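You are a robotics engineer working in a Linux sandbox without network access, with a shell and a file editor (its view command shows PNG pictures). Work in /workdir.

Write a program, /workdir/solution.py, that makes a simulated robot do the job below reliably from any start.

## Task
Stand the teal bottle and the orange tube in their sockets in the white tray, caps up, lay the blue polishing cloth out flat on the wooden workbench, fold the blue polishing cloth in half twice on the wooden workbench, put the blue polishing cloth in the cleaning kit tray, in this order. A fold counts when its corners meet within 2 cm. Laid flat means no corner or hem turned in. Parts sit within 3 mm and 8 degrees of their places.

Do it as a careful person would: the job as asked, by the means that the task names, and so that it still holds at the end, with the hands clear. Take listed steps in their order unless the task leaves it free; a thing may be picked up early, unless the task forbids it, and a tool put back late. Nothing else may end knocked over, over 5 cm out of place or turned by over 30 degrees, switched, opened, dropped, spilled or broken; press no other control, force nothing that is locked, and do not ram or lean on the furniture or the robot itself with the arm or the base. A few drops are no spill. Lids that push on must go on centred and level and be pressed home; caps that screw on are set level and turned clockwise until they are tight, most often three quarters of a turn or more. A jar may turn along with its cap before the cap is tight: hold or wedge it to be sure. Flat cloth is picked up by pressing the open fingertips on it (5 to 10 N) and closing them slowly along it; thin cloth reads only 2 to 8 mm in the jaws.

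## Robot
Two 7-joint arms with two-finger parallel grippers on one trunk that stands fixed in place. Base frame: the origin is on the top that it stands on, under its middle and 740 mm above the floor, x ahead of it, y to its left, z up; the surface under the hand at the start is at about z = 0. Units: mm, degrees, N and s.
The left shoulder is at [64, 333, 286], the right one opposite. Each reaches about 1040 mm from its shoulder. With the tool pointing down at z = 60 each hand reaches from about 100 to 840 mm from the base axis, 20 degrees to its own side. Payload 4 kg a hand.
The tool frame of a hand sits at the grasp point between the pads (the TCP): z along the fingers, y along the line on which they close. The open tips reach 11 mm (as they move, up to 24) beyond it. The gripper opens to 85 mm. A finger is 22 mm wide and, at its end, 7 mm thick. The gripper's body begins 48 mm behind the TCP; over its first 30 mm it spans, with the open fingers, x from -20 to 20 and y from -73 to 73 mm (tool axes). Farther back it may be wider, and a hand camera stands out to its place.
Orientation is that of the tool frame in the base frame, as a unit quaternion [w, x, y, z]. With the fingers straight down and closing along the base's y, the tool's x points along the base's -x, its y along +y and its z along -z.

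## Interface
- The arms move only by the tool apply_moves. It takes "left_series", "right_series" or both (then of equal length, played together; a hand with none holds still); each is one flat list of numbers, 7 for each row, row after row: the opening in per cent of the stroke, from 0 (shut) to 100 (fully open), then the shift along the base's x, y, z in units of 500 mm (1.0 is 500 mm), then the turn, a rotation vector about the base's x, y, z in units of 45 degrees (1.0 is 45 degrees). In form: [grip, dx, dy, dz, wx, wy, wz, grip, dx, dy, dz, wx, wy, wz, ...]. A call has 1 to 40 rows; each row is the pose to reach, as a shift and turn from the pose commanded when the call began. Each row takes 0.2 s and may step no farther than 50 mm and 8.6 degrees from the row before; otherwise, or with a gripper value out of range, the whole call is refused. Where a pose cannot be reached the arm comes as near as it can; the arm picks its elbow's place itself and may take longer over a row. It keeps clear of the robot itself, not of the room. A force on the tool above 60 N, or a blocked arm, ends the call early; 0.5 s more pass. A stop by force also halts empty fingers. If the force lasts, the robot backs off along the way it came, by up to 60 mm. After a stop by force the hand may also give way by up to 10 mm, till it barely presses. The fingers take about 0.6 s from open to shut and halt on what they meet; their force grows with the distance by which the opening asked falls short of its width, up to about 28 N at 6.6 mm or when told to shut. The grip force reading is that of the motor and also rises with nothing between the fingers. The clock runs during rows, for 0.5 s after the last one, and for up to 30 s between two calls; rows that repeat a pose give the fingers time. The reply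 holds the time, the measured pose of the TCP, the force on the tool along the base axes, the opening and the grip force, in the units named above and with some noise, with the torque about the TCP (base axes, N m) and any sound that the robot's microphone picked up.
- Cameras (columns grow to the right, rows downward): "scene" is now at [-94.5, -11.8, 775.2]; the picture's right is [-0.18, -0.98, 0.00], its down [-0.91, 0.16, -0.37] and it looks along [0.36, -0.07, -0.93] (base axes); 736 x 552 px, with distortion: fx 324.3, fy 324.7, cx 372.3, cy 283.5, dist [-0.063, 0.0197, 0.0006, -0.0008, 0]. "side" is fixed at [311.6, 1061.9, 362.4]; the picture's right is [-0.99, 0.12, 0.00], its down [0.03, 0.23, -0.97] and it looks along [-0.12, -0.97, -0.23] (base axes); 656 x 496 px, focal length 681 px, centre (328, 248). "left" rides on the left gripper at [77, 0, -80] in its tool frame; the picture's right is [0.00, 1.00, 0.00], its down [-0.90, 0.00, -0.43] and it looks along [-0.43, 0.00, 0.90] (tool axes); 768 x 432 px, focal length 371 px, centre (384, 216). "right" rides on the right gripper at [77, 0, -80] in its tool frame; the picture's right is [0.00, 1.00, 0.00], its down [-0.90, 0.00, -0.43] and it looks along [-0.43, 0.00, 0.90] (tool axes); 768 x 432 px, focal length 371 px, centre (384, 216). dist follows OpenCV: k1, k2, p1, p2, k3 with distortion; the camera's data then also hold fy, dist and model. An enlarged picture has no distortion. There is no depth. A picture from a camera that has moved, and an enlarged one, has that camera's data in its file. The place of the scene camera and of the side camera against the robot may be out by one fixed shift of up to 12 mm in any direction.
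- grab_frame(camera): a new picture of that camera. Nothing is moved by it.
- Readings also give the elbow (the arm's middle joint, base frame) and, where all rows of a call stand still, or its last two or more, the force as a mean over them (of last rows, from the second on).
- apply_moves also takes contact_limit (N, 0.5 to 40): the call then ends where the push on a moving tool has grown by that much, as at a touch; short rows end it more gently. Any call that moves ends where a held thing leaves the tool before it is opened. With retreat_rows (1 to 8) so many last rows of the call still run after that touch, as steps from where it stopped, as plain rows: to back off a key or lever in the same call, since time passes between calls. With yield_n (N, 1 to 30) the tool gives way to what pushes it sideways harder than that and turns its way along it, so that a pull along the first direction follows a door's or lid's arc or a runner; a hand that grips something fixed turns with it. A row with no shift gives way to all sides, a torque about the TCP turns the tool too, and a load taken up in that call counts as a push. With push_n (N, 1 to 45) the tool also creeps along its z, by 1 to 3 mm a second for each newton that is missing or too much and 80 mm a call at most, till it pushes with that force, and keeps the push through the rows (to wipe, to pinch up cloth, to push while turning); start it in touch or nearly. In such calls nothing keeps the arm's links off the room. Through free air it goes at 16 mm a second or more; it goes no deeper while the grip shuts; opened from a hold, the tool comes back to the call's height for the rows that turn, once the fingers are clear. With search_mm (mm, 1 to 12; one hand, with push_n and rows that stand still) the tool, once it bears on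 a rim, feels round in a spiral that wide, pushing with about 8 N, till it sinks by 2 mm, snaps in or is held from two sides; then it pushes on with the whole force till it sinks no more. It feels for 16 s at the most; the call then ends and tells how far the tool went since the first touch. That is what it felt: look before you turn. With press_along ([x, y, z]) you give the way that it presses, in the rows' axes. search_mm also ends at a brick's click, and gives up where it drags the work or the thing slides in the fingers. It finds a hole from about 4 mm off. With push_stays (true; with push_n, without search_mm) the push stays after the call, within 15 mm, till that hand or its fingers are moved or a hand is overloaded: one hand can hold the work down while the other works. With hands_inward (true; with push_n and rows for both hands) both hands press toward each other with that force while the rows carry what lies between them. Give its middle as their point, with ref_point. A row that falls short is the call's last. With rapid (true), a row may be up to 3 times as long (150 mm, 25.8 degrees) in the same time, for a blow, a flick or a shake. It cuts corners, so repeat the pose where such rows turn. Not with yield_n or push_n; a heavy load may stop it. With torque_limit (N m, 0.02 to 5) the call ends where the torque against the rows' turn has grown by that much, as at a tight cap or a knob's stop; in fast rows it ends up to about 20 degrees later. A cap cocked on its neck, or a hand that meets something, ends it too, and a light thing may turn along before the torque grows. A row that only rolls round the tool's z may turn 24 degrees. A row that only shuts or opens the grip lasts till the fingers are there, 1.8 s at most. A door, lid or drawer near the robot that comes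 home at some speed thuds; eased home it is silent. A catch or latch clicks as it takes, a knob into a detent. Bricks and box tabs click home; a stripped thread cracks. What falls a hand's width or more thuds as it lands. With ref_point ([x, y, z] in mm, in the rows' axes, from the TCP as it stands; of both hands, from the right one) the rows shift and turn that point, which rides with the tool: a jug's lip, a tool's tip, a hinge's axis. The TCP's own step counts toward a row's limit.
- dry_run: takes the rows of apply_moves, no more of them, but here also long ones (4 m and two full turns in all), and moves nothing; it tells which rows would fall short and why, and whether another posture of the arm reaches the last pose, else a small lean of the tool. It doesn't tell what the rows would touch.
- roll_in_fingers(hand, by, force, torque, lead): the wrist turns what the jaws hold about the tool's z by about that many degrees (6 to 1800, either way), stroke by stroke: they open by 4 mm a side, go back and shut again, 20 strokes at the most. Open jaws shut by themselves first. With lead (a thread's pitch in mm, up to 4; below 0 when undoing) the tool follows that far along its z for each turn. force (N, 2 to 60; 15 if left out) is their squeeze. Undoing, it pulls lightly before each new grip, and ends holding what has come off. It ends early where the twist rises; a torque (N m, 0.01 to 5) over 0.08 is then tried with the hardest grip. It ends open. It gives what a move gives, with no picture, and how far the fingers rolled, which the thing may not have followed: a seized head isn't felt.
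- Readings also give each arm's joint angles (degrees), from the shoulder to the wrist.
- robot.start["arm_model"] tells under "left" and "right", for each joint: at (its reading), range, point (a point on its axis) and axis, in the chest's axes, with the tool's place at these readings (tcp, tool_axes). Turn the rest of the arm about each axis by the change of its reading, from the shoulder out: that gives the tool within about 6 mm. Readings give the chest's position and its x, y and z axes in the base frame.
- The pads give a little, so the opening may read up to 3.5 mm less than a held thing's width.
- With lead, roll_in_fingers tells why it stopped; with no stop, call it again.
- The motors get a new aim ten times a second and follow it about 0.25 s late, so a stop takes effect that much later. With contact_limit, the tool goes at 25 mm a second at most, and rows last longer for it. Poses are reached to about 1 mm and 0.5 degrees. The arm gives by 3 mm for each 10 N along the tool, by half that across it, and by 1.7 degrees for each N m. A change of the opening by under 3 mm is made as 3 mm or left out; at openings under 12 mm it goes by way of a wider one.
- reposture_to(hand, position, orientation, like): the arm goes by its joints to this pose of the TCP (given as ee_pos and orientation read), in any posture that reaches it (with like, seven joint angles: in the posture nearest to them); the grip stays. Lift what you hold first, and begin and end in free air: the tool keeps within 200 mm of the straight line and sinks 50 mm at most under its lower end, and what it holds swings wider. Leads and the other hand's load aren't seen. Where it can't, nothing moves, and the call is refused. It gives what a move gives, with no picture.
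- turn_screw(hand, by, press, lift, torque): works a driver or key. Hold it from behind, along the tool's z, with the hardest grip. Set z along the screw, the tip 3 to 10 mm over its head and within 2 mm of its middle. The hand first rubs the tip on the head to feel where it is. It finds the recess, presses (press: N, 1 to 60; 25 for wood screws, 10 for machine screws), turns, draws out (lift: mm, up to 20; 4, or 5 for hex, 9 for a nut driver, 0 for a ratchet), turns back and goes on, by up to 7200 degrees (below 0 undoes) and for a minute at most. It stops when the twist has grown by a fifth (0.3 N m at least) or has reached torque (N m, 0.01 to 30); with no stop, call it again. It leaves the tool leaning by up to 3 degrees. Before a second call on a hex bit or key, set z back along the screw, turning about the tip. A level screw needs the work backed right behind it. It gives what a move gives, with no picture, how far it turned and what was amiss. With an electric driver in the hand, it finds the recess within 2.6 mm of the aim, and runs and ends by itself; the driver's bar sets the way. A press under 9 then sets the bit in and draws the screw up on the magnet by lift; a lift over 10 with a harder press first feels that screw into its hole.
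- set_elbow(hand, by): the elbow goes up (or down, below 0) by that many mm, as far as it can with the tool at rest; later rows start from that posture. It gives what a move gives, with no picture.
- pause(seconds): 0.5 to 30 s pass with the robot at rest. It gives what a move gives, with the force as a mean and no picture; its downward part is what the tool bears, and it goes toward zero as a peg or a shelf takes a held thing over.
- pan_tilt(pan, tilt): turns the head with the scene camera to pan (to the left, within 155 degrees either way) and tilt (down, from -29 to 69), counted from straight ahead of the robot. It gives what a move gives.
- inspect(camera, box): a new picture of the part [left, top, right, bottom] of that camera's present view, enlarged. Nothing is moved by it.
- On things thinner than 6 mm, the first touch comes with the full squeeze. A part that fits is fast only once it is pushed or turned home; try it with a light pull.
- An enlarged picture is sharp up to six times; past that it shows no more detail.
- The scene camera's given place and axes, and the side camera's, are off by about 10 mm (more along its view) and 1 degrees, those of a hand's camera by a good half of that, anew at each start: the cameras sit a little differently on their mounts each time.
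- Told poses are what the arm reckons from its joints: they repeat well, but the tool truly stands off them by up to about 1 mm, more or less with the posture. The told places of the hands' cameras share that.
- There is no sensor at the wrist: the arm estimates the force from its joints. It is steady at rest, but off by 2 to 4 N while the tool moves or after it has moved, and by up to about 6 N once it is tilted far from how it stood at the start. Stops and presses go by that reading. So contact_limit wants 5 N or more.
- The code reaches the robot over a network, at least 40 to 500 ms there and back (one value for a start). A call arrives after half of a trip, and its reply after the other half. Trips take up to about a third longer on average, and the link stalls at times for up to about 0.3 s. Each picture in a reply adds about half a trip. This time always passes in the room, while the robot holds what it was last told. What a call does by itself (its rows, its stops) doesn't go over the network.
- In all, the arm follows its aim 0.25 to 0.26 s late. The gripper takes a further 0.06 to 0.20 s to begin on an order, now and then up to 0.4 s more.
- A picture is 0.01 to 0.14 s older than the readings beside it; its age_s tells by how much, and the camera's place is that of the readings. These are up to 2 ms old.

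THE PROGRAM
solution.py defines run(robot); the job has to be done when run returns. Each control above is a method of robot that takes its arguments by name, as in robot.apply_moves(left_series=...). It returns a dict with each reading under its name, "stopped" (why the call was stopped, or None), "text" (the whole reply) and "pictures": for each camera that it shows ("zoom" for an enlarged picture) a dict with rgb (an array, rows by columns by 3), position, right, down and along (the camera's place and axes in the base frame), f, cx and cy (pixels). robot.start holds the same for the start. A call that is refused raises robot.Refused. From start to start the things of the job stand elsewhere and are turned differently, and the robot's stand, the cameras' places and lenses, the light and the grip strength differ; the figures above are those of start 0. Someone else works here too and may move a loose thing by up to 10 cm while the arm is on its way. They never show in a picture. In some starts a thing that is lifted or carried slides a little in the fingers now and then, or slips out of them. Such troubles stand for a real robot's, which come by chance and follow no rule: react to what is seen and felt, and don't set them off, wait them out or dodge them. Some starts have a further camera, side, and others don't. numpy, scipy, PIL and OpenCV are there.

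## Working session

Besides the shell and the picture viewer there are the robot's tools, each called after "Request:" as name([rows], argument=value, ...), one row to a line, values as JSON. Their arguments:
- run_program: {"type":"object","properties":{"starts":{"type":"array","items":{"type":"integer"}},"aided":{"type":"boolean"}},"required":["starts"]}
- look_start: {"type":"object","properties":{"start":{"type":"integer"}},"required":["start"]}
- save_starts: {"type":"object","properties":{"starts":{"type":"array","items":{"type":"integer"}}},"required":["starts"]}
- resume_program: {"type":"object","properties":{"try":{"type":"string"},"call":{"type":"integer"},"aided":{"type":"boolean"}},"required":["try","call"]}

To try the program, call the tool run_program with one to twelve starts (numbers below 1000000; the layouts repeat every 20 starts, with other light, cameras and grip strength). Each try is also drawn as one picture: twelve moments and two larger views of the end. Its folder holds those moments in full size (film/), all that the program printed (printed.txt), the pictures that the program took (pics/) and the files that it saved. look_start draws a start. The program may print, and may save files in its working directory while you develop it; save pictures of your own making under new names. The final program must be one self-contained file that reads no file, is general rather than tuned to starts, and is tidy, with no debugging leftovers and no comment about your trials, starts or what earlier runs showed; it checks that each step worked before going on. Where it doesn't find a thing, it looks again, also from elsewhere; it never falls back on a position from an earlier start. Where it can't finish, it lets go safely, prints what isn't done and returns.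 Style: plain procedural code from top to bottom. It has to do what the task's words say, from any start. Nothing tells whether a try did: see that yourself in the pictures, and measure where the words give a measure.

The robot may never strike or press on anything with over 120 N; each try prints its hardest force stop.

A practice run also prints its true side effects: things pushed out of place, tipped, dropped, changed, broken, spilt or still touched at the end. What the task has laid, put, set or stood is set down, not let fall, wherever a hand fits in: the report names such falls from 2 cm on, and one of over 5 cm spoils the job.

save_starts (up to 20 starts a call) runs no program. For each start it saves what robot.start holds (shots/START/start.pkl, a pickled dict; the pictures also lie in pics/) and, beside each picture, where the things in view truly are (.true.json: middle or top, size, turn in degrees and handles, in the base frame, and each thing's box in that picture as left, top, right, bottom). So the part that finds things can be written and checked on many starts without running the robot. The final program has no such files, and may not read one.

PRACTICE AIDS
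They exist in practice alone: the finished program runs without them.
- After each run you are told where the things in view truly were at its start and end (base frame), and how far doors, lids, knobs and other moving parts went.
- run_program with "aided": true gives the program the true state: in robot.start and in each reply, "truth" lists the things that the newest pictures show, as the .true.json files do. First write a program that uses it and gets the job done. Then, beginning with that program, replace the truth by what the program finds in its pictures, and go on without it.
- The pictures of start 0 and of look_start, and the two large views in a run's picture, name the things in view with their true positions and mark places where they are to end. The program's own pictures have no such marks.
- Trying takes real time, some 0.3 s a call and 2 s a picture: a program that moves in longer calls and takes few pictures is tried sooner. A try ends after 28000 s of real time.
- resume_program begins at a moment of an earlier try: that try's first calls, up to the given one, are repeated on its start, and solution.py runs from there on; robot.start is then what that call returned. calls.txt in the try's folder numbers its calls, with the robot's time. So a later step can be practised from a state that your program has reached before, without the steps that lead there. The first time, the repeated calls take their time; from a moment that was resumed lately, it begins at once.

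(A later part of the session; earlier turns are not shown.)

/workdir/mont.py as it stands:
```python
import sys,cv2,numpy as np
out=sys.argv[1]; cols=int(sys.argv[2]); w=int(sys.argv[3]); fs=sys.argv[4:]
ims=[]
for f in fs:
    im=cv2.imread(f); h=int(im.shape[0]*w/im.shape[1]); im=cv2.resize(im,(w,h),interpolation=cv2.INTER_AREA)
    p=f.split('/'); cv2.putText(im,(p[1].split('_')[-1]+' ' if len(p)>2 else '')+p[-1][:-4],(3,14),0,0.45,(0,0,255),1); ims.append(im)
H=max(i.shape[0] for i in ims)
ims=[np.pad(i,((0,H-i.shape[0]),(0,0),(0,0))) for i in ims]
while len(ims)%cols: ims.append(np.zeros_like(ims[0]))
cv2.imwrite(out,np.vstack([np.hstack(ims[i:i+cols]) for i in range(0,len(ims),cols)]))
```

View /workdir/v/b.png

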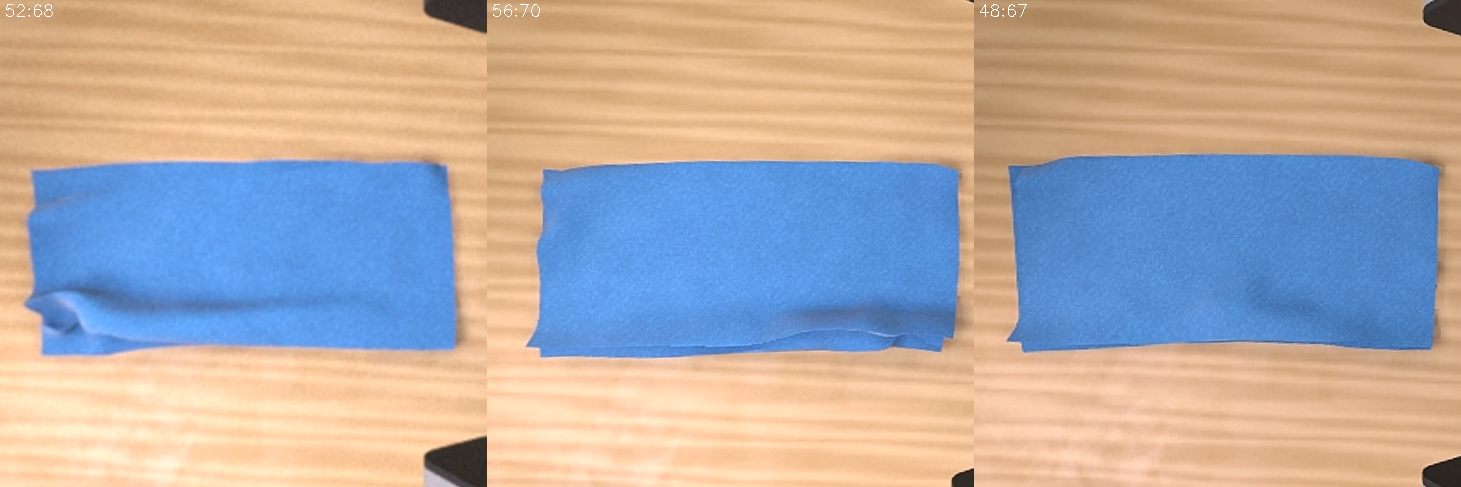

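View /workdir/v/a.png

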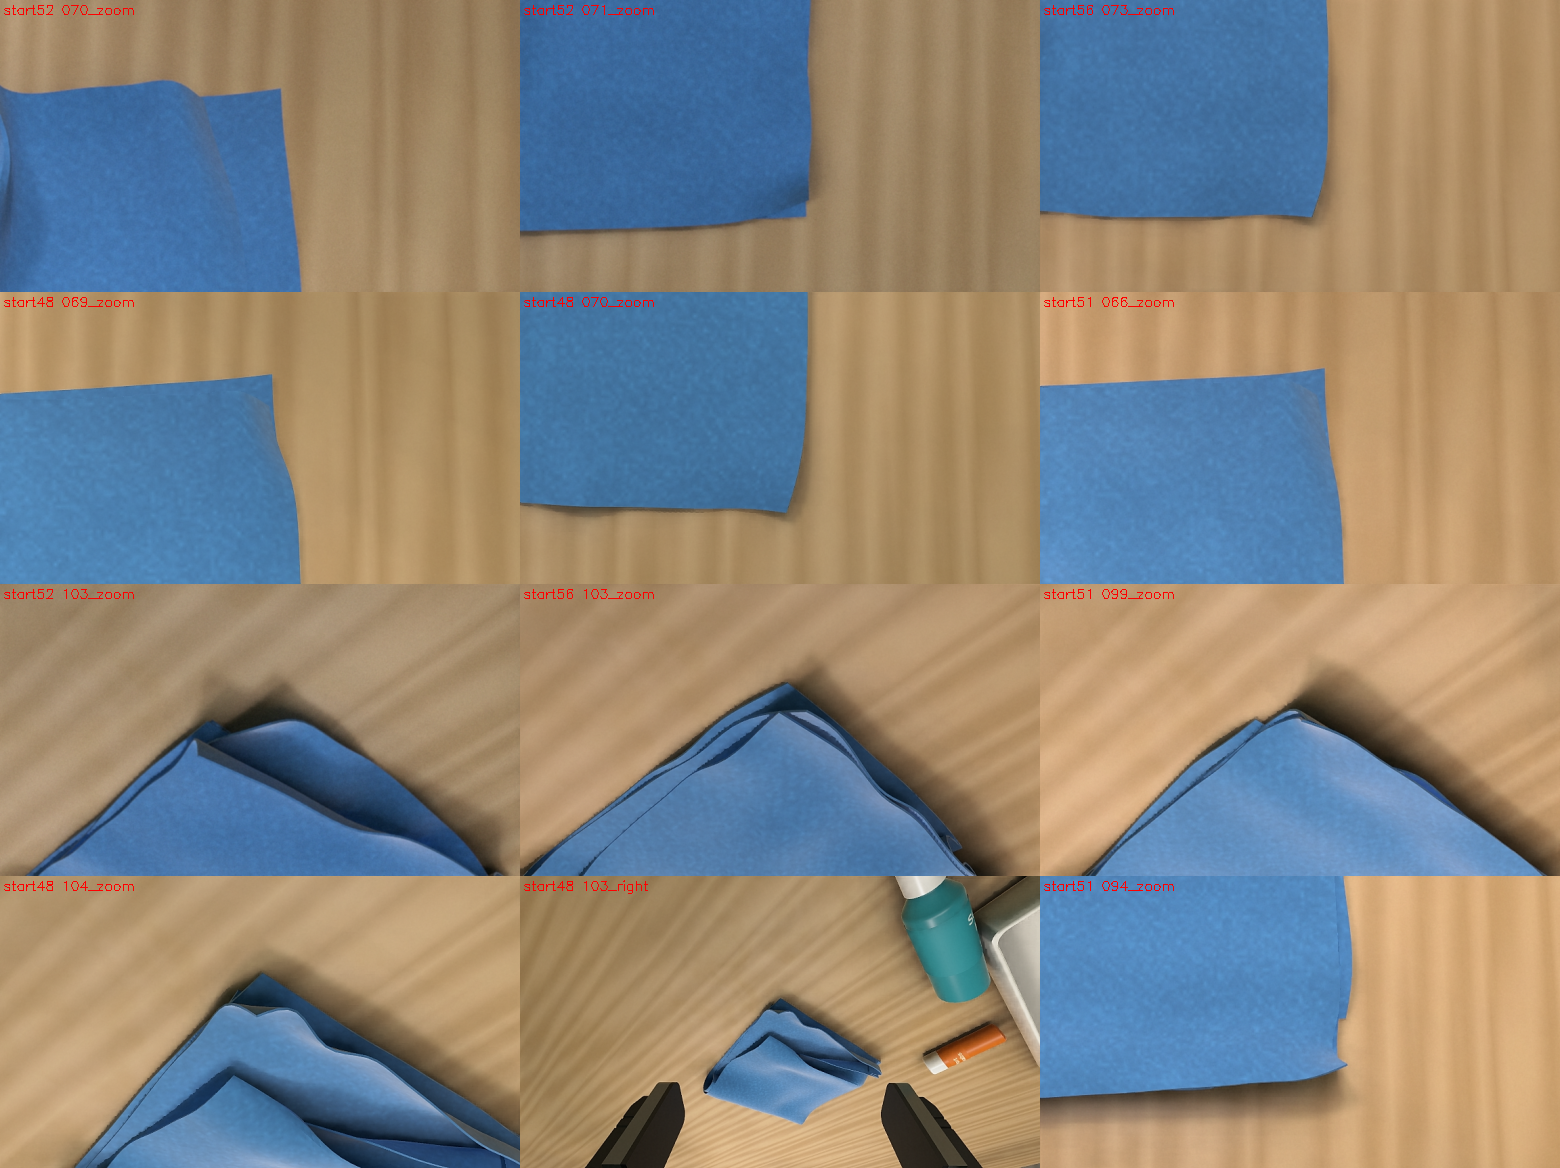

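```bash
cd /workdir && for k in 41 42; do echo $k $(ls runs/038_start$k/pics/*.png | sed 's/.*pics.//; s/.png//; s/_right//'); done; R=runs/038_start; python3 mont.py v/a.png 2 768 ${R}56/pics/058_right.png ${R}56/pics/065_right.png ${R}52/pics/058_right.png ${R}52/pics/064_right.png ${R}48/pics/055_right.png ${R}48/pics/062_right.png
```

```text
41 000_left 000 000_scene 000_side 010 012 015 017 023 027 029 048 052 056 062 067 068 069_zoom 070_zoom 074 078 094 095 096_zoom 100 101_zoom 105 109 111_scene 112 114 118
42 000_left 000 000_scene 000_side 011 013 016 018 024 028 031 051 055 059 065 070 071 072_zoom 073_zoom 077 081 097 098 099_zoom 103 104_zoom 108 112 114_scene 115 117 121
```

View /workdir/v/a.png

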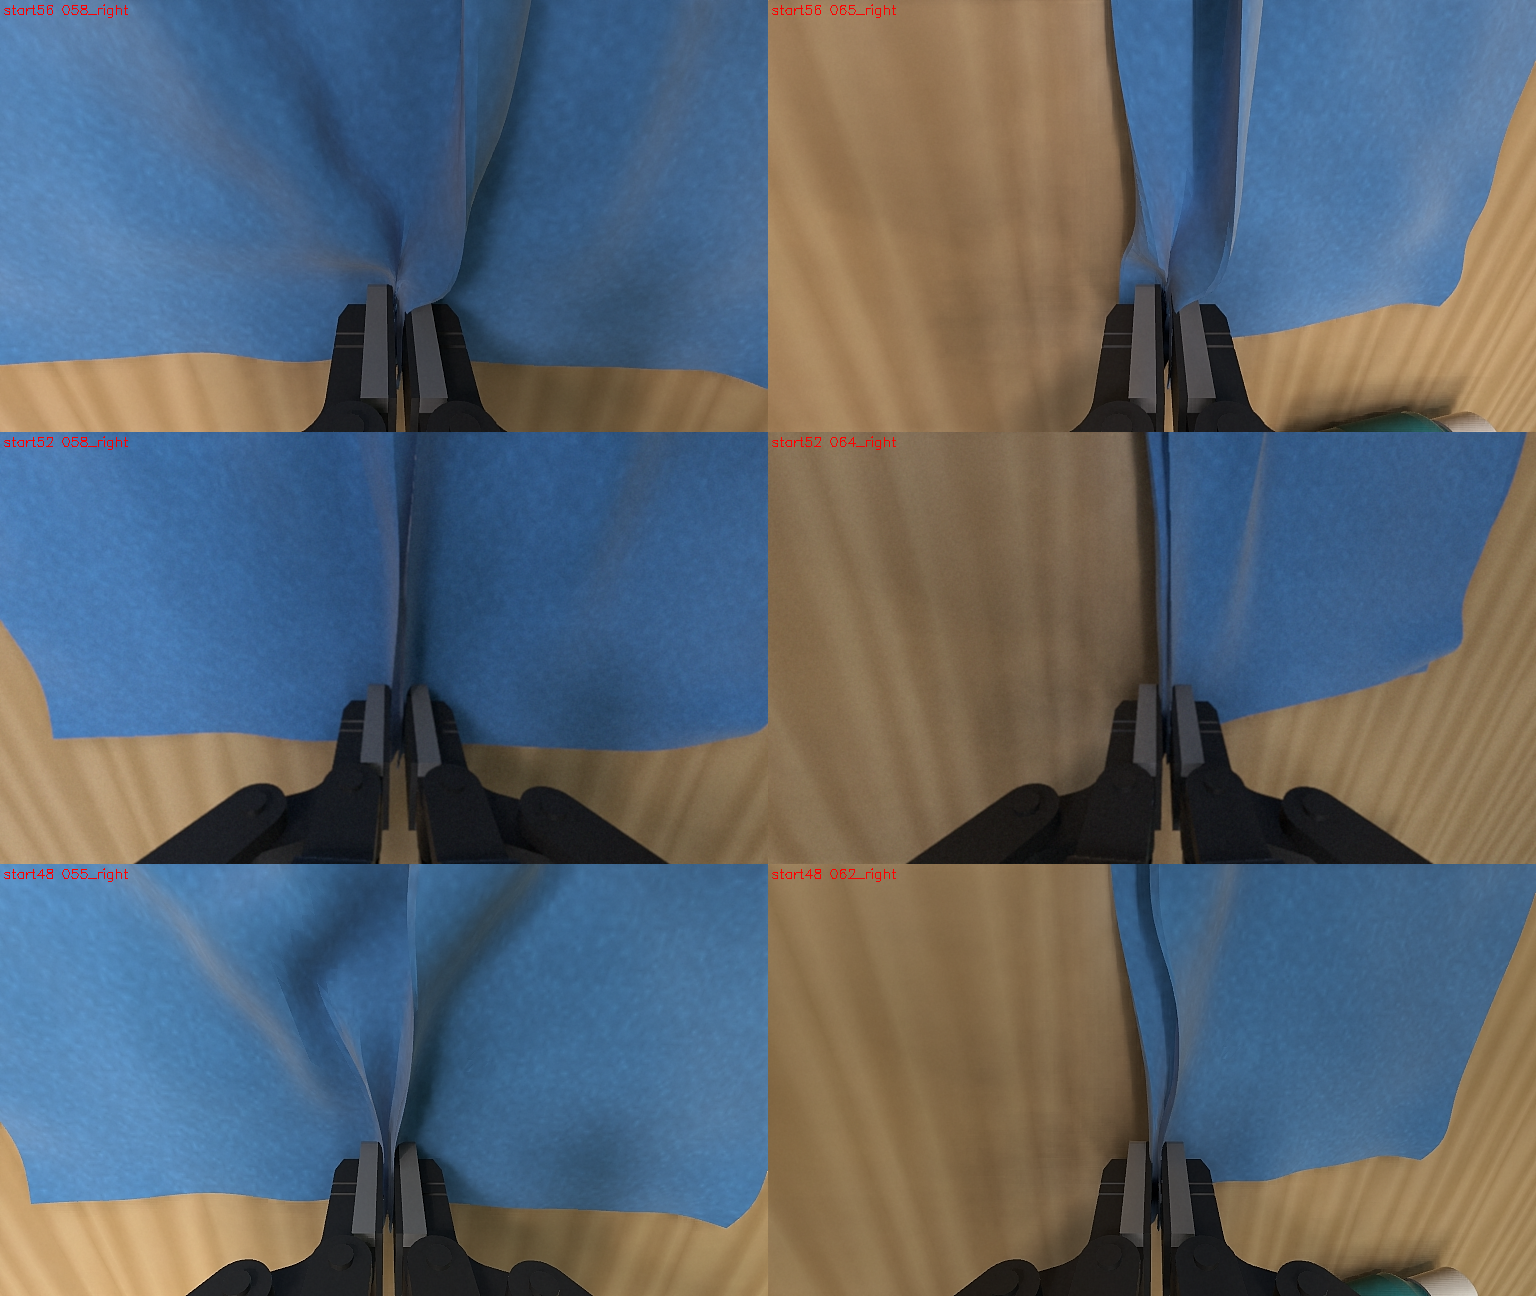

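```bash
cd /workdir && for d in runs/034_* runs/036_* runs/038_*; do if grep -q "^nipped" $d/log.txt; then echo "$(basename $d) $(grep -v "PART\|TRUTH\|unmoved\|elbow" $d/log.txt | sed -n '/^held/,/^quarters/p' | sed '/^quarters/q' | sed -n '1,4p;$p' | sed -E 's/p\[[^]]*\] //g; s/F\[[^]]*\] el[0-9]+ //g; s/  t[0-9]+ //' | tr '\n' '|' | cut -c1-230)"; fi; done; sed -n '/fold1\|def fold/,+25p' t/s4.py | head -60
```

```text
034_start20 held [10.8, 5.2]|nipped x -14 0 0 -3 y 254 0 -14 253 z 1 1 1 11 = 268 / 268 t110|l g4.8 r g10.4 |laid x -40 0 2 -1 y 82 0 -16 9 z 4 1 1 25 = 106 / 106 t114|quarters x -18 0 0 4 y -14 0 -21 -23 z 17 1 1 9 = 23 / 27 t133|
034_start22 held [10.5, 5.6]|nipped x -1 0 -1 -6 y 258 0 -5 258 z 0 1 1 15 = 263 / 263 t102|l g4.3 r g2.5 |laid x -2 0 0 -8 y 36 0 -4 14 z 9 1 1 24 = 40 / 40 t106|quarters x -10 0 0 -5 y -5 0 -7 -1 z 13 1 1 12 = 11 / 16 t126|
034_start25 held [10.4, 5.2]|nipped x 0 0 -1 -7 y 254 0 -9 255 z 1 1 7 18 = 264 / 264 t125|l g5.2 r g7.2 |laid x -2 0 -1 -4 y 26 0 -10 11 z 16 1 6 26 = 36 / 37 t130|quarters x 0 0 3 -4 y -6 0 -10 -13 z 19 1 2 17 = 13 / 21 t150|
034_start28 held [6.2, 5.1]|nipped x -2 0 0 -12 y 248 0 -9 248 z 1 1 1 16 = 257 / 257 t113|l g4.7 r g2.3 |laid x -7 0 1 -12 y 19 0 -8 6 z 15 1 1 24 = 28 / 31 t117|quarters x -6 0 0 -7 y -12 0 -13 -11 z 17 1 1 10 = 13 / 20 t136|
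034_start29 held [6.4, 5.3]|nipped x 0 0 -1 -11 y 252 0 -5 252 z 3 1 1 9 = 257 / 257 t122|l g4.8 r g2.4 |laid x -1 0 0 -11 y 25 0 -7 20 z 16 1 1 20 = 32 / 35 t127|quarters x -2 0 1 -7 y -2 0 -12 -5 z 14 1 1 12 = 12 / 16 t147|
034_start30 held [2.0, 3.1]|nipped x -28 0 3 8 y 290 0 -16 246 z 1 1 1 1 = 307 / 307 t107|l g3.1 r g2.0 |laid x -74 0 7 -13 y 86 0 -16 18 z 14 1 1 13 = 130 / 130 t111|quarters x -34 0 10 -4 y -33 0 -19 -18 z 4 1 1 20 = 47 / 47 t130|
036_start27 held [9.9, 6.1]|nipped x -1 0 0 -4 y 251 0 -8 253 z 2 1 1 14 = 261 / 261 t124|  SHORT right 7 4 [-43.  96. -85. 107.  62.  47. -44.] head pan, tilt: [-11.9, 68.0]|l g3.5 r g9.9 |quarters x 4 0 1 4 y -5 0 -11 -11 z 12 1 1 9 = 11 / 
036_start45 held [7.2, 3.2]|nipped x -17 0 1 -35 y 253 0 3 252 z 1 1 1 0 = 254 / 254 t109|l g2.4 r g2.8 |l g23.6 r g24.0 |quarters x 5 0 1 -15 y 3 0 1 -2 z 17 1 1 17 = 20 / 22 t134|
036_start49 held [2.4, 4.0]|nipped x -7 0 3 -1 y 257 0 -5 246 z 1 1 1 10 = 262 / 262 t117|l g4.0 r g2.4 |l g24.0 r g24.0 |quarters x -16 0 4 -3 y 28 0 -7 -12 z 18 1 1 17 = 42 / 43 t142|
036_start50 held [2.8, 4.4]|nipped x 0 0 -2 -11 y 247 0 -7 246 z 0 1 1 4 = 254 / 254 t116|l g4.0 r g2.8 |l g24.0 r g24.0 |quarters x -4 0 2 -8 y -11 0 -6 -11 z 13 1 1 12 = 13 / 17 t139|
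036_start53 held [6.5, 2.7]|nipped x -2 0 -3 -15 y 251 0 -9 251 z 1 1 1 18 = 260 / 260 t131|l g2.7 r g2.0 |l g23.5 r g24.5 |quarters x -15 0 3 -18 y 1 0 -8 -4 z 20 1 1 11 = 21 / 27 t155|
036_start59 held [6.0, 4.4]|nipped x -2 0 -2 -2 y 256 0 -6 255 z 1 1 7 26 = 262 / 262 t114|l g3.6 r g2.4 |l g24.5 r g24.5 |quarters x -7 0 1 -2 y -4 0 -7 0 z 16 1 1 5 = 8 / 17 t140|
036_start77 held [3.1, 3.1]|nipped x -2 0 13 -9 y 248 0 -2 248 z 1 1 7 12 = 250 / 251 t118|l g1.9 r g2.9 |l g24.0 r g24.0 |quarters x 7 0 20 -5 y 8 0 -2 10 z 13 1 1 11 = 27 / 29 t141|
038_start41 held [6.5, 6.8]|nipped x 0 0 0 -12 y 253 0 -6 254 z 3 1 1 13 = 260 / 260 t121|l g4.6 r g2.3 |l g24.3 r g24.3 |quarters x 6 0 3 -2 y 3 0 -10 3 z 11 1 1 9 = 13 / 16 t145|
038_start42 held [5.1, 3.2]|nipped x 0 0 4 -7 y 246 0 -5 246 z 1 1 1 9 = 251 / 251 t150|l g3.2 r g2.7 |l g24.0 r g23.5 |quarters x 6 0 6 -7 y 7 0 -6 1 z 20 1 1 17 = 14 / 23 t177|
038_start43 held [10.8, 10.0]|nipped x -5 0 0 -4 y 251 0 -8 253 z 0 1 1 16 = 261 / 261 t144|l g4.0 r g10.0 |l g24.0 r g24.0 |quarters x 1 0 3 2 y -1 0 -10 -8 z 7 1 1 8 = 10 / 11 t175|
038_start48 held [9.9, 4.3]|nipped x -3 0 -4 -5 y 254 0 -9 253 z 1 1 6 6 = 263 / 263 t133|l g4.0 r g9.6 |l g24.1 r g23.8 |quarters x -24 0 0 -2 y 56 0 -11 -6 z 4 1 1 16 = 71 / 71 t161|
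038_start51 held [2.4, 4.3]|nipped x -6 0 -2 -8 y 241 0 -5 241 z 1 1 6 12 = 246 / 246 t124|l g4.0 r g2.4 |l g24.0 r g24.4 |quarters x -3 0 0 -5 y -22 0 -5 -23 z 15 1 1 14 = 23 / 26 t150|
038_start52 held [3.3, 3.3]|nipped x -3 0 1 -39 y 247 0 6 258 z 2 1 1 16 = 260 / 261 t140|l g2.9 r g2.9 |l g24.0 r g24.0 |quarters x 3 0 0 -8 y 2 0 1 -17 z 20 1 1 12 = 21 / 23 t166|
038_start56 held [2.8, 4.1]|nipped x 33 0 40 32 y 235 0 -14 236 z 3 1 7 4 = 250 / 250 t130|l g4.1 r g2.8 |l g23.9 r g23.7 |quarters x 42 0 43 38 y -15 0 -20 -22 z 10 1 1 13 = 47 / 47 t156|
038_start58 held [2.2, 4.1]|nipped x -3 0 -1 0 y 248 0 -9 249 z 1 1 1 26 = 258 / 259 t134|l g4.1 r g2.2 |l g24.1 r g24.4 |quarters x -4 0 -1 -8 y -4 0 -13 -12 z 17 1 1 8 = 14 / 18 t164|
def fold1(w, push, inset=14):
    C0 = state['true']; C = C0[:, :2]
    way = unit(unit(C[3] - C[0]) + unit(C[2] - C[1])); al = heading(C[0] - C[1]) - 90; u = toward(al + 90)
    R = {'left': attitude(al + 90), 'right': attitude(al - 90)}
    P = {'left': C[0] + 144 * way - inset * u, 'right': C[1] + 144 * way + inset * u}
    grab(P, R, w, push); way = toward(al); dragged(C0, way)
    lay({h: P[h] + way * (455 - (P['left'][0] + P['right'][0]) / 2) for h in HANDS}, R, way, PATH, 15, 22, '1')
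    Q = overview((390, 20), 'fold1'); report('fold1', way)
    return Q


def fold2(Q, w, push, inset=16):
    C0 = state['true']; C = C0[:, :2]
    way = unit(C[0] + C[3] - C[1] - C[2]); al = heading(way) - 90; n = toward(al)
    R = {'right': attitude(al, 6), 'left': attitude(al + 180, 6)}
    P = {'left': (Q[0] + Q[3]) / 2 - inset * n, 'right': C.mean(0) + (inset + 3) * n}
    travel({'left': [leg('left', [450, 250, 150], attitude(150))], 'right': [leg('right', [330, -100, 170], attitude(-20))]})
    grab(P, R, w, push); dragged(C0, way)
    lay({h: P[h] + way * 30 for h in P}, R, way, PATH, 20, 24, '2')
    travel({'left': [leg('left', [450, 300, 150], attitude(110))]})
    Q = overview((390, 0), 'fold2'); report('fold2', way)
    return Q


def to_tray(Q, inset, w, push, centre):
    C0 = state['true']
        Q = fold1(*v[1])
        Q = fold2(Q, *v[2])
        to_tray(Q, *v[3], np.array([340., -353]))
    except Trouble as e:
        print('TROUBLE', e)
```

```bash
cd /workdir && for d in runs/018_* runs/019_* runs/020_*; do echo "$(basename $d) $(cat $d/printed.txt | tr '\n' '|' | cut -c1-420)"; done
```

```text
018_start0 V ((7, 54, 6), (32, 9), (40, 10), (34, 50, 10))|flat [2.0, 2.0] 273 174 2 271 -116 7 553 -123 1 551 155 2 sides 279 290 282 278|drag 15 16 -10 -10|hang1 [2.4, 2.4] along 9 3 lat -8 -11 = 18 18 z 12 16 19 21|fold1 [] along 4 8 lat -11 -8 = 12 11 z 8 8 10 5|drag -15 20 21 -14|hang2 [2.4, 2.0] along 6 9 -9 -6 lat 27 9 -21 -15 = 86 z 16 19 1 4|fold2 [] along 0 5 -19 14 lat 24 25 -30 -19 = 61 z 1 6 18 1|drag 25 24 13 0|ha
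018_start1 V ((7, 54, 16), (40, 9), (40, 10), (34, 50, 10))|flat [1.9, 1.9] 282 181 2 272 -108 6 557 -124 1 560 156 2 sides 279 289 285 280|drag 30 17 -13 -10|hang1 [1.9, 2.4] along 3 2 lat -19 -16 = 23 19 z 26 14 16 29|fold1 [] along -5 6 lat -18 -12 = 19 14 z 8 8 10 10|drag -20 13 13 -6|hang2 [1.6, 1.9] along 2 4 -3 -2 lat 48 36 -15 -69 = 148 z 14 16 9 10|fold2 [] along -3 -5 -46 54 lat 49 46 -41 -54 = 118 z 1 6 6 8|drag 20 2
018_start10 V ((7, 54, 6), (40, 9), (40, 10), (30, 44, 10))|flat [2.4, 1.6] 281 184 2 267 -105 7 550 -123 1 553 155 2 sides 274 289 284 278|drag 17 17 -14 -6|hang1 [2.0, 2.0] along 11 3 lat -6 -9 = 20 18 z 13 16 19 24|fold1 [] along 5 5 lat -9 -8 = 11 10 z 11 8 5 6|drag -16 20 20 -12|hang2 [2.4, 2.0] along 12 12 -14 -10 lat 40 -6 -25 -8 = 74 z 26 26 1 5|fold2 [] along 36 7 -32 -10 lat 36 23 -40 -19 = 103 z 1 15 14 5|drag -17 26 
018_start11 V ((7, 54, 16), (32, 9), (50, 10), (30, 44, 10))|flat [2.4, 1.5] 306 177 1 273 -110 6 558 -121 1 560 156 2 sides 255 289 285 277|missed [0.8, 2.0]|drag -4 18 -12 -5|hang1 [2.0, 2.0] along 40 3 lat 5 5 = 41 18 z 1 14 17 41|fold1 [] along 41 1 lat 8 10 = 42 12 z 1 14 7 5|drag -17 20 20 -17|hang2 [3.2, 10.8] along 14 2 -12 -4 lat 53 34 -39 -48 = 116 z 26 14 1 9|fold2 [] along 17 0 -13 -4 lat 64 40 -47 -56 = 122 z 1 7 1 
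018_start12 V ((7, 54, 26), (40, 9), (50, 10), (30, 44, 10))|flat [2.0, 1.5] 283 189 1 270 -101 6 550 -118 6 558 158 1 sides 277 290 281 276|drag 16 18 -10 -6|hang1 [2.0, 2.0] along 9 2 lat -12 -9 = 22 16 z 13 17 19 22|fold1 [] along 5 6 lat -12 -11 = 13 13 z 8 8 9 5|drag -19 24 23 -18|hang2 [3.3, 2.9] along 1 9 -4 -7 lat 15 -7 -2 -6 = 34 z 22 30 17 14|fold2 [] along 23 -3 -14 -6 lat 12 -1 2 -13 = 41 z 1 11 16 1|drag 10 11 12 11
018_start2 V ((7, 54, 26), (32, 9), (50, 10), (34, 50, 10))|flat [1.9, 1.7] 280 174 3 278 -115 6 562 -123 1 561 156 1 sides 282 289 284 279|missed [1.2, 1.9]|drag 18 16 -14 -10|hang1 [1.9, 1.9] along 9 3 lat -8 -11 = 16 28 z 13 14 17 22|fold1 [] along 6 6 lat -8 -7 = 11 9 z 9 8 6 5|drag -21 33 39 -19|hang2 [2.4, 2.9] along -2 8 3 -9 lat -5 6 21 -21 = 58 z 26 36 31 19|fold2 [] along 16 -5 -6 -6 lat -8 20 19 -31 = 51 z 1 6 5 1|dr
018_start4 V ((7, 54, 6), (40, 9), (50, 10), (34, 50, 10))|flat [2.2, 1.4] 278 178 3 271 -111 7 557 -123 1 549 155 1 sides 272 289 286 278|drag 16 17 -13 -5|hang1 [2.2, 2.2] along 9 -1 lat -7 -10 = 22 21 z 16 16 15 25|fold1 [] along 6 7 lat -10 -8 = 13 11 z 10 8 8 5|drag -18 27 23 -17|hang2 [3.6, 3.2] along -2 12 -6 -4 lat -4 11 9 -16 = 47 z 18 31 14 15|fold2 [] along 18 -4 -10 -4 lat -4 14 9 -19 = 34 z 1 10 7 4|drag -14 23 10 
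018_start5 V ((7, 54, 16), (32, 9), (40, 10), (40, 62, 10))|flat [2.0, 1.7] 277 173 2 274 -115 6 555 -122 1 557 156 1 sides 281 288 281 278|drag 15 16 -7 -8|hang1 [2.5, 2.0] along 15 1 lat -9 -12 = 29 20 z 15 16 17 30|fold1 [] along 4 4 lat -9 -7 = 11 8 z 11 8 9 7|drag -15 19 19 -14|hang2 [2.0, 2.0] along 6 6 -10 -2 lat 35 20 -24 -32 = 87 z 16 16 1 9|fold2 [] along 6 1 -15 8 lat 36 24 -26 -35 = 71 z 1 6 1 1|drag 17 22 -8 11|han
018_start6 V ((7, 54, 26), (40, 9), (40, 10), (40, 62, 10))|flat [2.0, 2.0] 281 176 3 276 -113 7 559 -124 1 560 156 1 sides 280 289 283 280|drag 19 17 -12 -10|hang1 [1.7, 2.0] along 7 0 lat -13 -16 = 20 29 z 23 15 15 30|fold1 [] along -2 6 lat -17 -14 = 17 15 z 9 9 8 7|missed [0.3, 2.0]|drag -28 15 10 -5|hang2 [2.0, 2.0] along 7 10 -7 -9 lat 36 31 -34 -33 = 122 z 21 24 7 5|fold2 [] along 23 -9 -48 33 lat 46 48 -74 -20 = 140 z 1
018_start7 V ((7, 54, 6), (32, 9), (50, 10), (40, 62, 10))|flat [2.1, 1.7] 278 179 2 272 -109 7 553 -120 1 548 155 2 sides 271 288 281 275|missed [1.3, 2.1]|drag 15 16 -14 -8|hang1 [2.1, 2.1] along 12 2 lat -9 -14 = 24 25 z 14 14 16 26|fold1 [] along 6 7 lat -12 -9 = 14 11 z 10 8 7 5|drag -19 26 24 -17|hang2 [2.7, 3.1] along -1 11 -5 -5 lat 4 6 -1 -10 = 40 z 18 30 14 14|fold2 [] along -1 11 -5 -5 lat 1 7 -1 -8 = 24 z 1 10 7 1|d
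018_start8 V ((7, 54, 16), (40, 9), (50, 10), (40, 62, 10))|flat [2.1, 1.8] 283 190 2 269 -99 6 550 -124 1 557 157 1 sides 276 289 282 281|drag 17 17 -14 -8|hang1 [2.1, 2.1] along 10 5 lat -11 -18 = 23 28 z 14 14 19 24|fold1 [] along 6 7 lat -13 -14 = 15 15 z 10 8 7 5|drag -20 24 24 -17|hang2 [2.8, 2.8] along 2 13 -9 -7 lat 13 -3 0 -10 = 53 z 24 35 13 15|fold2 [] along 1 11 -6 -6 lat 4 8 -2 -10 = 26 z 1 9 7 1|drag 16 14 16 15|h
018_start9 V ((7, 54, 26), (32, 9), (40, 10), (30, 44, 10))|flat [1.6, 1.6] 276 171 3 275 -117 6 563 -124 1 556 158 1 sides 280 288 288 282|drag 15 17 -12 -7|hang1 [1.6, 1.9] along -13 3 lat -28 -22 = 43 26 z 18 14 17 5|fold1 [] along 27 7 lat -44 -18 = 52 19 z 7 7 9 1|drag -19 19 19 -18|hang2 [1.6, 1.9] along -11 25 -4 -11 lat 37 42 -44 -35 = 149 z 1 37 8 1|fold2 [] along -15 8 -16 24 lat 25 51 -59 -18 = 113 z 1 4 6 1|drag 14 
019_start0 V (False, 0.5, (60, 10, 1, 'noz'), (1, 42, 66, 10))|flat 291 178 1 286 -111 7 567 -124 1 570 156 1 sides 280 289 281 280 shear 2.6|fold1 [] along 10 -29 lat 4 4 = 11 29 z 12 8 8 9|drag -28 26 24 -25|hang2 [2.7, 2.7] along 2 26 -16 -14 lat 17 -19 16 -14 = 96 z 22 46 4 6|layn [] along 21 8 -12 -16 lat 13 3 9 -25 = 52 z 1 11 8 1|layo [] along 35 0 -16 -19 lat 8 4 12 -23 = 63 z 1 19 4 1|foldz2 [] along 22 11 -16 -16 lat 
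019_start1 V (True, 0.5, (70, 10, 1, 'noz'), (1, 42, 66, 10))|flat 296 183 1 286 -104 7 566 -121 1 574 157 2 sides 279 287 281 278 shear 2.4|pulled 298 185 1 282 -108 2 566 -122 1 591 162 1|unsheared 298 185 1 284 -106 5 566 -122 1 588 161 1 sides 291 291 282 284 shear 1.2|fold1 [] along 9 -27 lat 7 9 = 11 28 z 11 6 7 8|drag -33 31 32 -34|hang2 [2.7, 1.9] along 6 8 -10 -3 lat 23 -4 -14 -5 = 73 z 17 19 1 8|layn [] along 19 2 -22
019_start10 V (True, 1, (70, 10, 1, 'noz'), (1, 48, 78, 10))|flat 295 181 1 286 -106 7 565 -123 1 574 156 2 sides 280 287 280 279 shear 2.5|pulled 308 193 1 299 -95 6 578 -116 1 599 169 1|unsheared 308 193 1 299 -95 6 578 -116 1 596 169 1 sides 289 288 280 286 shear 2.7|fold1 [] along 6 -28 lat 3 4 = 7 29 z 10 8 8 7|drag -39 33 34 -34|hang2 [3.2, 3.2] along 8 0 -2 -6 lat 6 -14 15 -7 = 48 z 29 20 19 14|layn [] along 14 -5 -2 -6 l
019_start11 V (False, 1, (60, 10, 1, 'zon'), (1, 48, 78, 10))|flat 291 177 1 286 -112 7 566 -124 1 571 156 1 sides 281 289 280 280 shear 2.4|fold1 [] along 10 -28 lat 5 5 = 11 29 z 11 8 8 8|drag -33 33 29 -22|hang2 [2.8, 3.2] along 8 0 4 -14 lat 8 -18 20 -9 = 64 z 47 39 43 25|layz [] along 15 0 0 -14 lat 8 -9 17 -16 = 37 z 1 10 7 1|layo [] along 32 -8 -7 -17 lat -2 -1 23 -19 = 52 z 1 7 6 1|foldn2 [] along 13 0 0 -13 lat 3 -5 20 
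019_start12 V (False, 1, (70, 10, -1, 'zon'), (-1, 48, 78, 10))|flat 290 178 2 284 -111 7 564 -122 1 570 156 1 sides 281 289 280 278 shear 2.2|fold1 [] along 10 -28 lat 5 4 = 11 29 z 12 7 7 8|drag 37 -33 -32 34|hang2 [6.8, 3.3] along 13 -5 -3 -5 lat -17 20 0 -3 = 65 z 53 35 37 35|layz [] along 3 12 -6 -9 lat -9 24 -16 1 = 44 z 10 1 1 8|layo [] along 3 11 -4 -10 lat -10 26 -18 2 = 47 z 11 1 1 9|foldn2 [] along 2 11 -3 -10 lat -9 
019_start2 V (False, 0.5, (60, 10, -1, 'zon'), (-1, 42, 66, 10))|flat 288 181 5 282 -108 7 565 -123 1 567 159 1 sides 280 289 283 282 shear 2.6|fold1 [] along 10 -28 lat 3 4 = 12 28 z 14 7 6 9|drag 31 -28 -25 23|hang2 [2.9, 2.4] along 10 10 -10 -10 lat -4 12 -8 1 = 87 z 43 42 23 22|layz [] along -12 51 -14 -25 lat -10 29 -26 8 = 86 z 13 3 1 10|layo [] along -14 55 -15 -27 lat -12 33 -28 7 = 93 z 9 2 1 8|foldn2 [] along -10 50 -
019_start4 V (False, 0.5, (70, 10, 1, 'zon'), (1, 48, 78, 10))|flat 292 178 1 285 -110 7 566 -124 1 572 156 1 sides 281 288 281 280 shear 2.3|fold1 [] along 9 -28 lat 4 4 = 10 28 z 12 7 8 9|drag -37 33 33 -30|hang2 [8.6, 3.2] along 8 0 1 -10 lat 9 -21 14 -2 = 62 z 49 41 42 31|layz [] along 11 -1 -1 -9 lat 2 -9 19 -13 = 34 z 1 9 7 1|layo [] along 30 -12 -7 -11 lat -2 -6 21 -13 = 44 z 1 11 8 1|foldn2 [] along 11 -4 1 -8 lat -1 -7
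019_start5 V (False, 0.5, (60, 10, 1, 'noz'), (1, 48, 78, 10))|flat 289 175 1 286 -112 7 570 -123 1 575 154 1 sides 287 287 284 277 shear 2.6|fold1 [] along 3 -27 lat 1 4 = 4 27 z 19 7 6 16|drag -28 30 32 -24|hang2 [3.6, 2.8] along -4 4 15 -14 lat -4 -6 29 -20 = 61 z 13 21 32 3|layn [] along 7 -2 11 -16 lat -3 -4 25 -18 = 51 z 1 11 5 7|layo [] along 23 -8 1 -16 lat -7 -1 26 -18 = 47 z 1 15 7 1|foldz2 [] along 5 0 7 -13 lat -6 -
019_start6 V (True, 0.5, (70, 10, -1, 'noz'), (-1, 48, 78, 10))|flat 292 187 1 281 -102 6 557 -123 12 568 157 2 sides 278 289 277 280 shear 3.1|pulled 297 184 1 270 -112 3 560 -122 11 591 167 1|unsheared 299 185 1 277 -105 5 561 -120 10 588 168 1 sides 289 291 284 289 shear -1.1|fold1 [] along 7 8 lat -37 -10 = 38 14 z 9 9 3 1|drag 36 -36 -36 27|hang2 [2.3, 2.6] along -8 12 -2 -2 lat 5 -3 -7 4 = 58 z 6 27 12 13|layn [] along -2
019_start7 V (False, 1, (60, 10, 1, 'zon'), (1, 42, 66, 10))|flat 290 177 1 286 -111 7 568 -123 1 573 155 1 sides 284 288 282 278 shear 2.6|fold1 [] along 13 -28 lat 4 4 = 14 29 z 20 8 8 15|drag -23 23 25 -19|hang2 [2.7, 2.7] along 10 8 -9 -10 lat 8 -13 11 -5 = 44 z 41 39 22 21|layz [] along 26 4 -13 -17 lat 16 -10 4 -10 = 51 z 1 9 9 4|layo [] along 21 3 -10 -15 lat 7 -5 5 -7 = 39 z 1 10 9 5|foldn2 [] along 20 5 -13 -13 lat 2 1
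019_start8 V (False, 1, (70, 10, 1, 'zon'), (1, 42, 66, 10))|flat 296 184 4 284 -103 7 568 -126 1 572 157 2 sides 277 287 285 283 shear 2.7|fold1 [] along 10 -28 lat 5 7 = 12 28 z 16 9 9 10|drag -31 34 32 -34|hang2 [2.8, 2.8] along 4 1 0 -5 lat 14 -21 6 1 = 62 z 45 42 41 36|layz [] along 7 -1 -5 -1 lat 14 -20 3 4 = 36 z 1 10 11 1|layo [] along 8 -3 -2 -3 lat 11 -18 6 1 = 32 z 1 12 10 1|foldn2 [] along 8 -2 -3 -2 lat 10 -18 6 1 
019_start9 V (False, 1, (60, 10, -1, 'noz'), (-1, 42, 66, 10))|flat 293 178 1 286 -110 7 566 -124 1 572 156 1 sides 280 288 280 280 shear 2.3|fold1 [] along 3 -29 lat 1 4 = 4 30 z 11 8 8 9|drag 28 -28 -27 13|hang2 [2.6, 2.6] along 4 1 -2 -3 lat -12 6 -21 26 = 68 z 16 13 10 9|layn [] along 6 9 5 -21 lat -11 7 -17 21 = 47 z 4 1 1 10|layo [] along 4 9 7 -20 lat -11 10 -16 17 = 43 z 4 1 1 1|foldz2 [] along 2 19 4 -25 lat -14 17 -20
020_start0 V ((60, 9, (0, 0)), (66, 10, 18), (44, 68, 0))|flat 293 183 1 283 -104 7 567 -125 1 573 157 1 sides 281 287 285 282 shear 2.8|[2.4, 2.4]|fold1 [] along 5 8 lat -11 -7 = 12 11 z 7 8 9 4|drag -28 34 32 -26|hang2 [3.1, 3.1] along -1 6 -7 1 lat 11 -3 -10 2 = 57 z 7 14 1 9|fold2 [] along 4 4 -11 3 lat 11 1 -14 2 = 30 z 1 11 7 1|drag 27 25 29 27|hang3 [3.1] along -18 28 -6 -4 lat 16 -30 2 13 = 99 z 1 47 13 15|tray [] along
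020_start1 V ((68, 9, (0, 0)), (74, 10, 18), (50, 80, 0))|flat 294 180 1 287 -107 7 566 -123 1 574 157 1 sides 281 287 280 280 shear 2.6|[2.4, 2.4]|fold1 [] along 6 6 lat -11 -10 = 13 12 z 5 8 9 3|drag -29 29 30 -25|hang2 [2.4, 2.7] along -2 6 -6 1 lat 12 -6 -7 0 = 50 z 5 13 1 8|fold2 [] along 7 1 -12 4 lat 11 -3 -6 -2 = 26 z 1 11 8 1|drag 26 32 30 27|hang3 [3.5] along -14 18 0 -4 lat 10 -2 -2 -6 = 46 z 11 43 24 20|tray [] alon
020_start10 V ((68, 9, (-4, 4)), (66, 10, 28), (50, 80, 0))|flat 294 179 1 289 -108 7 572 -123 1 570 157 2 sides 277 287 283 280 shear 2.8|[2.4, 2.4]|fold1 [] along 6 8 lat -12 -9 = 14 12 z 6 8 9 3|drag -31 28 26 -23|hang2 [2.4, 2.8] along -1 5 -7 2 lat 19 -8 -13 1 = 58 z 8 14 2 11|fold2 [] along 4 1 -9 4 lat 15 -2 -16 2 = 35 z 1 12 12 2|drag 25 28 36 26|hang3 [4.8] along -12 13 0 -2 lat 12 -6 -10 4 = 44 z 31 56 43 41|tray [] al
020_start11 V ((60, 9, (-4, 4)), (74, 10, 28), (44, 68, 22))|flat 292 178 1 286 -110 7 568 -122 1 572 157 1 sides 281 288 282 279 shear 2.2|[2.0, 4.8]|fold1 [] along -11 33 lat -29 -22 = 33 41 z 1 1 10 10|drag -36 38 36 -34|hang2 [3.2, 3.2] along -8 12 -14 10 lat 8 10 -20 2 = 43 z 6 26 1 25|fold2 [] along -1 9 -22 14 lat 5 11 -22 6 = 47 z 1 1 7 1|drag 34 35 31 35|hang3 [3.2] along -28 20 -8 18 lat 12 4 -12 -4 = 53 z 1 49 21 47|t
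020_start12 V ((68, 9, (-4, 4)), (82, 10, 28), (50, 80, 22))|flat 288 176 1 283 -113 7 566 -124 1 567 156 1 sides 280 289 283 280 shear 2.2|[2.4, 2.4]|fold1 [] along 4 6 lat -11 -9 = 12 11 z 6 8 9 3|drag -37 42 43 -30|hang2 [2.9, 3.3] along -15 20 12 -16 lat 3 3 17 -24 = 68 z 6 41 33 5|fold2 [] along -7 9 12 -13 lat 3 0 19 -22 = 49 z 1 3 8 1|drag 34 17 19 33|hang3 [3.3] along -18 30 12 -24 lat 0 3 18 -22 = 61 z 82 131 113 76|tra
020_start2 V ((60, 9, (0, 0)), (82, 10, 18), (44, 68, 22))|flat 292 187 3 281 -104 7 558 -124 12 567 157 2 sides 277 291 278 281 shear 3.0|[2.4, 2.4]|fold1 [] along 3 5 lat -12 -13 = 13 16 z 9 8 1 5|drag -33 39 39 -29|hang2 [2.4, 4.1] along -5 14 -5 -3 lat 0 0 1 -2 = 38 z 5 24 5 7|fold2 [] along -1 9 -5 -3 lat -7 10 -2 -1 = 20 z 1 9 4 1|drag 25 28 29 29|hang3 [3.6] along -8 16 -3 -5 lat 12 -4 -2 -5 = 52 z 28 52 33 31|tray [] al
020_start4 V ((68, 9, (0, 0)), (66, 10, 18), (50, 80, 22))|flat 293 188 1 282 -102 7 562 -125 1 567 158 2 sides 276 290 281 283 shear 3.3|[3.2, 3.2]|fold1 [] along 7 5 lat -13 -11 = 15 12 z 7 7 7 3|drag -31 31 29 -27|hang2 [10.1, 3.2] along 2 6 -8 0 lat 11 -3 -1 -7 = 54 z 11 15 1 9|fold2 [] along 7 4 -12 1 lat 9 2 -2 -8 = 22 z 1 9 4 1|drag 41 42 41 39|hang3 [6.8] along 0 8 -10 3 lat 11 -3 -1 -7 = 33 z 38 46 28 41|tray [] along 
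020_start5 V ((60, 9, (4, -4)), (74, 10, 18), (44, 68, 0))|flat 291 176 1 287 -112 6 568 -124 1 569 156 1 sides 279 288 281 280 shear 2.5|[5.3, 2.0]|fold1 [] along 9 5 lat -11 -11 = 15 12 z 6 7 8 3|drag -33 43 39 -30|hang2 [3.6, 3.1] along -3 14 -5 -5 lat 6 3 -2 -8 = 50 z 9 26 7 7|fold2 [] along -1 12 -6 -5 lat 5 6 -4 -7 = 23 z 1 10 10 1|drag 24 24 27 24|hang3 [4.8] along -12 16 0 -4 lat 0 7 -1 -6 = 42 z 17 45 28 24|tray [] alo
020_start6 V ((68, 9, (4, -4)), (82, 10, 18), (50, 80, 0))|flat 293 187 2 281 -102 6 560 -125 11 567 157 1 sides 276 289 280 282 shear 3.1|[2.3, 2.3]|fold1 [] along 4 6 lat -12 -14 = 13 16 z 8 7 1 4|drag -37 41 41 -31|hang2 [3.3, 2.6] along 1 15 -7 -10 lat 7 1 15 -23 = 80 z 24 38 16 13|fold2 [] along 36 1 -18 -19 lat 7 11 11 -29 = 65 z 1 3 1 1|drag 19 4 14 25|hang3 [3.6] along 16 2 -11 -6 lat 6 6 13 -25 = 40 z 73 59 46 51|tray 
020_start7 V ((60, 9, (4, -4)), (66, 10, 28), (44, 68, 22))|flat 289 174 3 288 -115 7 574 -125 1 569 155 1 sides 281 289 286 280 shear 2.7|[2.3, 2.3]|fold1 [] along 9 3 lat -9 -8 = 14 9 z 9 7 8 4|drag -40 37 39 -26|hang2 [2.3, 2.7] along 11 5 -11 -5 lat 24 -7 -8 -9 = 65 z 23 17 1 7|fold2 [] along 26 -3 -16 -6 lat 23 -4 -7 -11 = 52 z 1 10 6 1|drag 24 31 26 22|hang3 [2.7] along -2 15 -4 -8 lat -2 3 6 -8 = 53 z 17 34 15 11|tray []
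020_start8 V ((68, 9, (4, -4)), (74, 10, 28), (50, 80, 22))|flat 294 183 3 285 -103 7 567 -123 1 571 157 3 sides 278 286 283 280 shear 2.9|[2.4, 2.4]|fold1 [] along 4 8 lat -11 -11 = 13 14 z 10 8 9 5|drag -23 45 46 -20|TROUBLE slip|
020_start9 V ((60, 9, (-4, 4)), (82, 10, 28), (44, 68, 0))|flat 290 184 2 283 -106 7 561 -124 11 568 159 1 sides 279 290 279 283 shear 3.0|[1.9, 2.6]|fold1 [] along -11 9 lat -18 -17 = 23 20 z 3 8 2 13|drag -35 39 38 -30|hang2 [2.9, 10.2] along -3 15 -7 -5 lat 8 12 -14 -6 = 75 z 5 23 1 3|fold2 [] along 15 23 -21 -17 lat 19 22 -25 -16 = 65 z 1 6 1 1|drag 28 36 34 32|hang3 [3.5] along -2 28 -14 -12 lat 12 12 -18 -6 = 55 z 20 49 8
```

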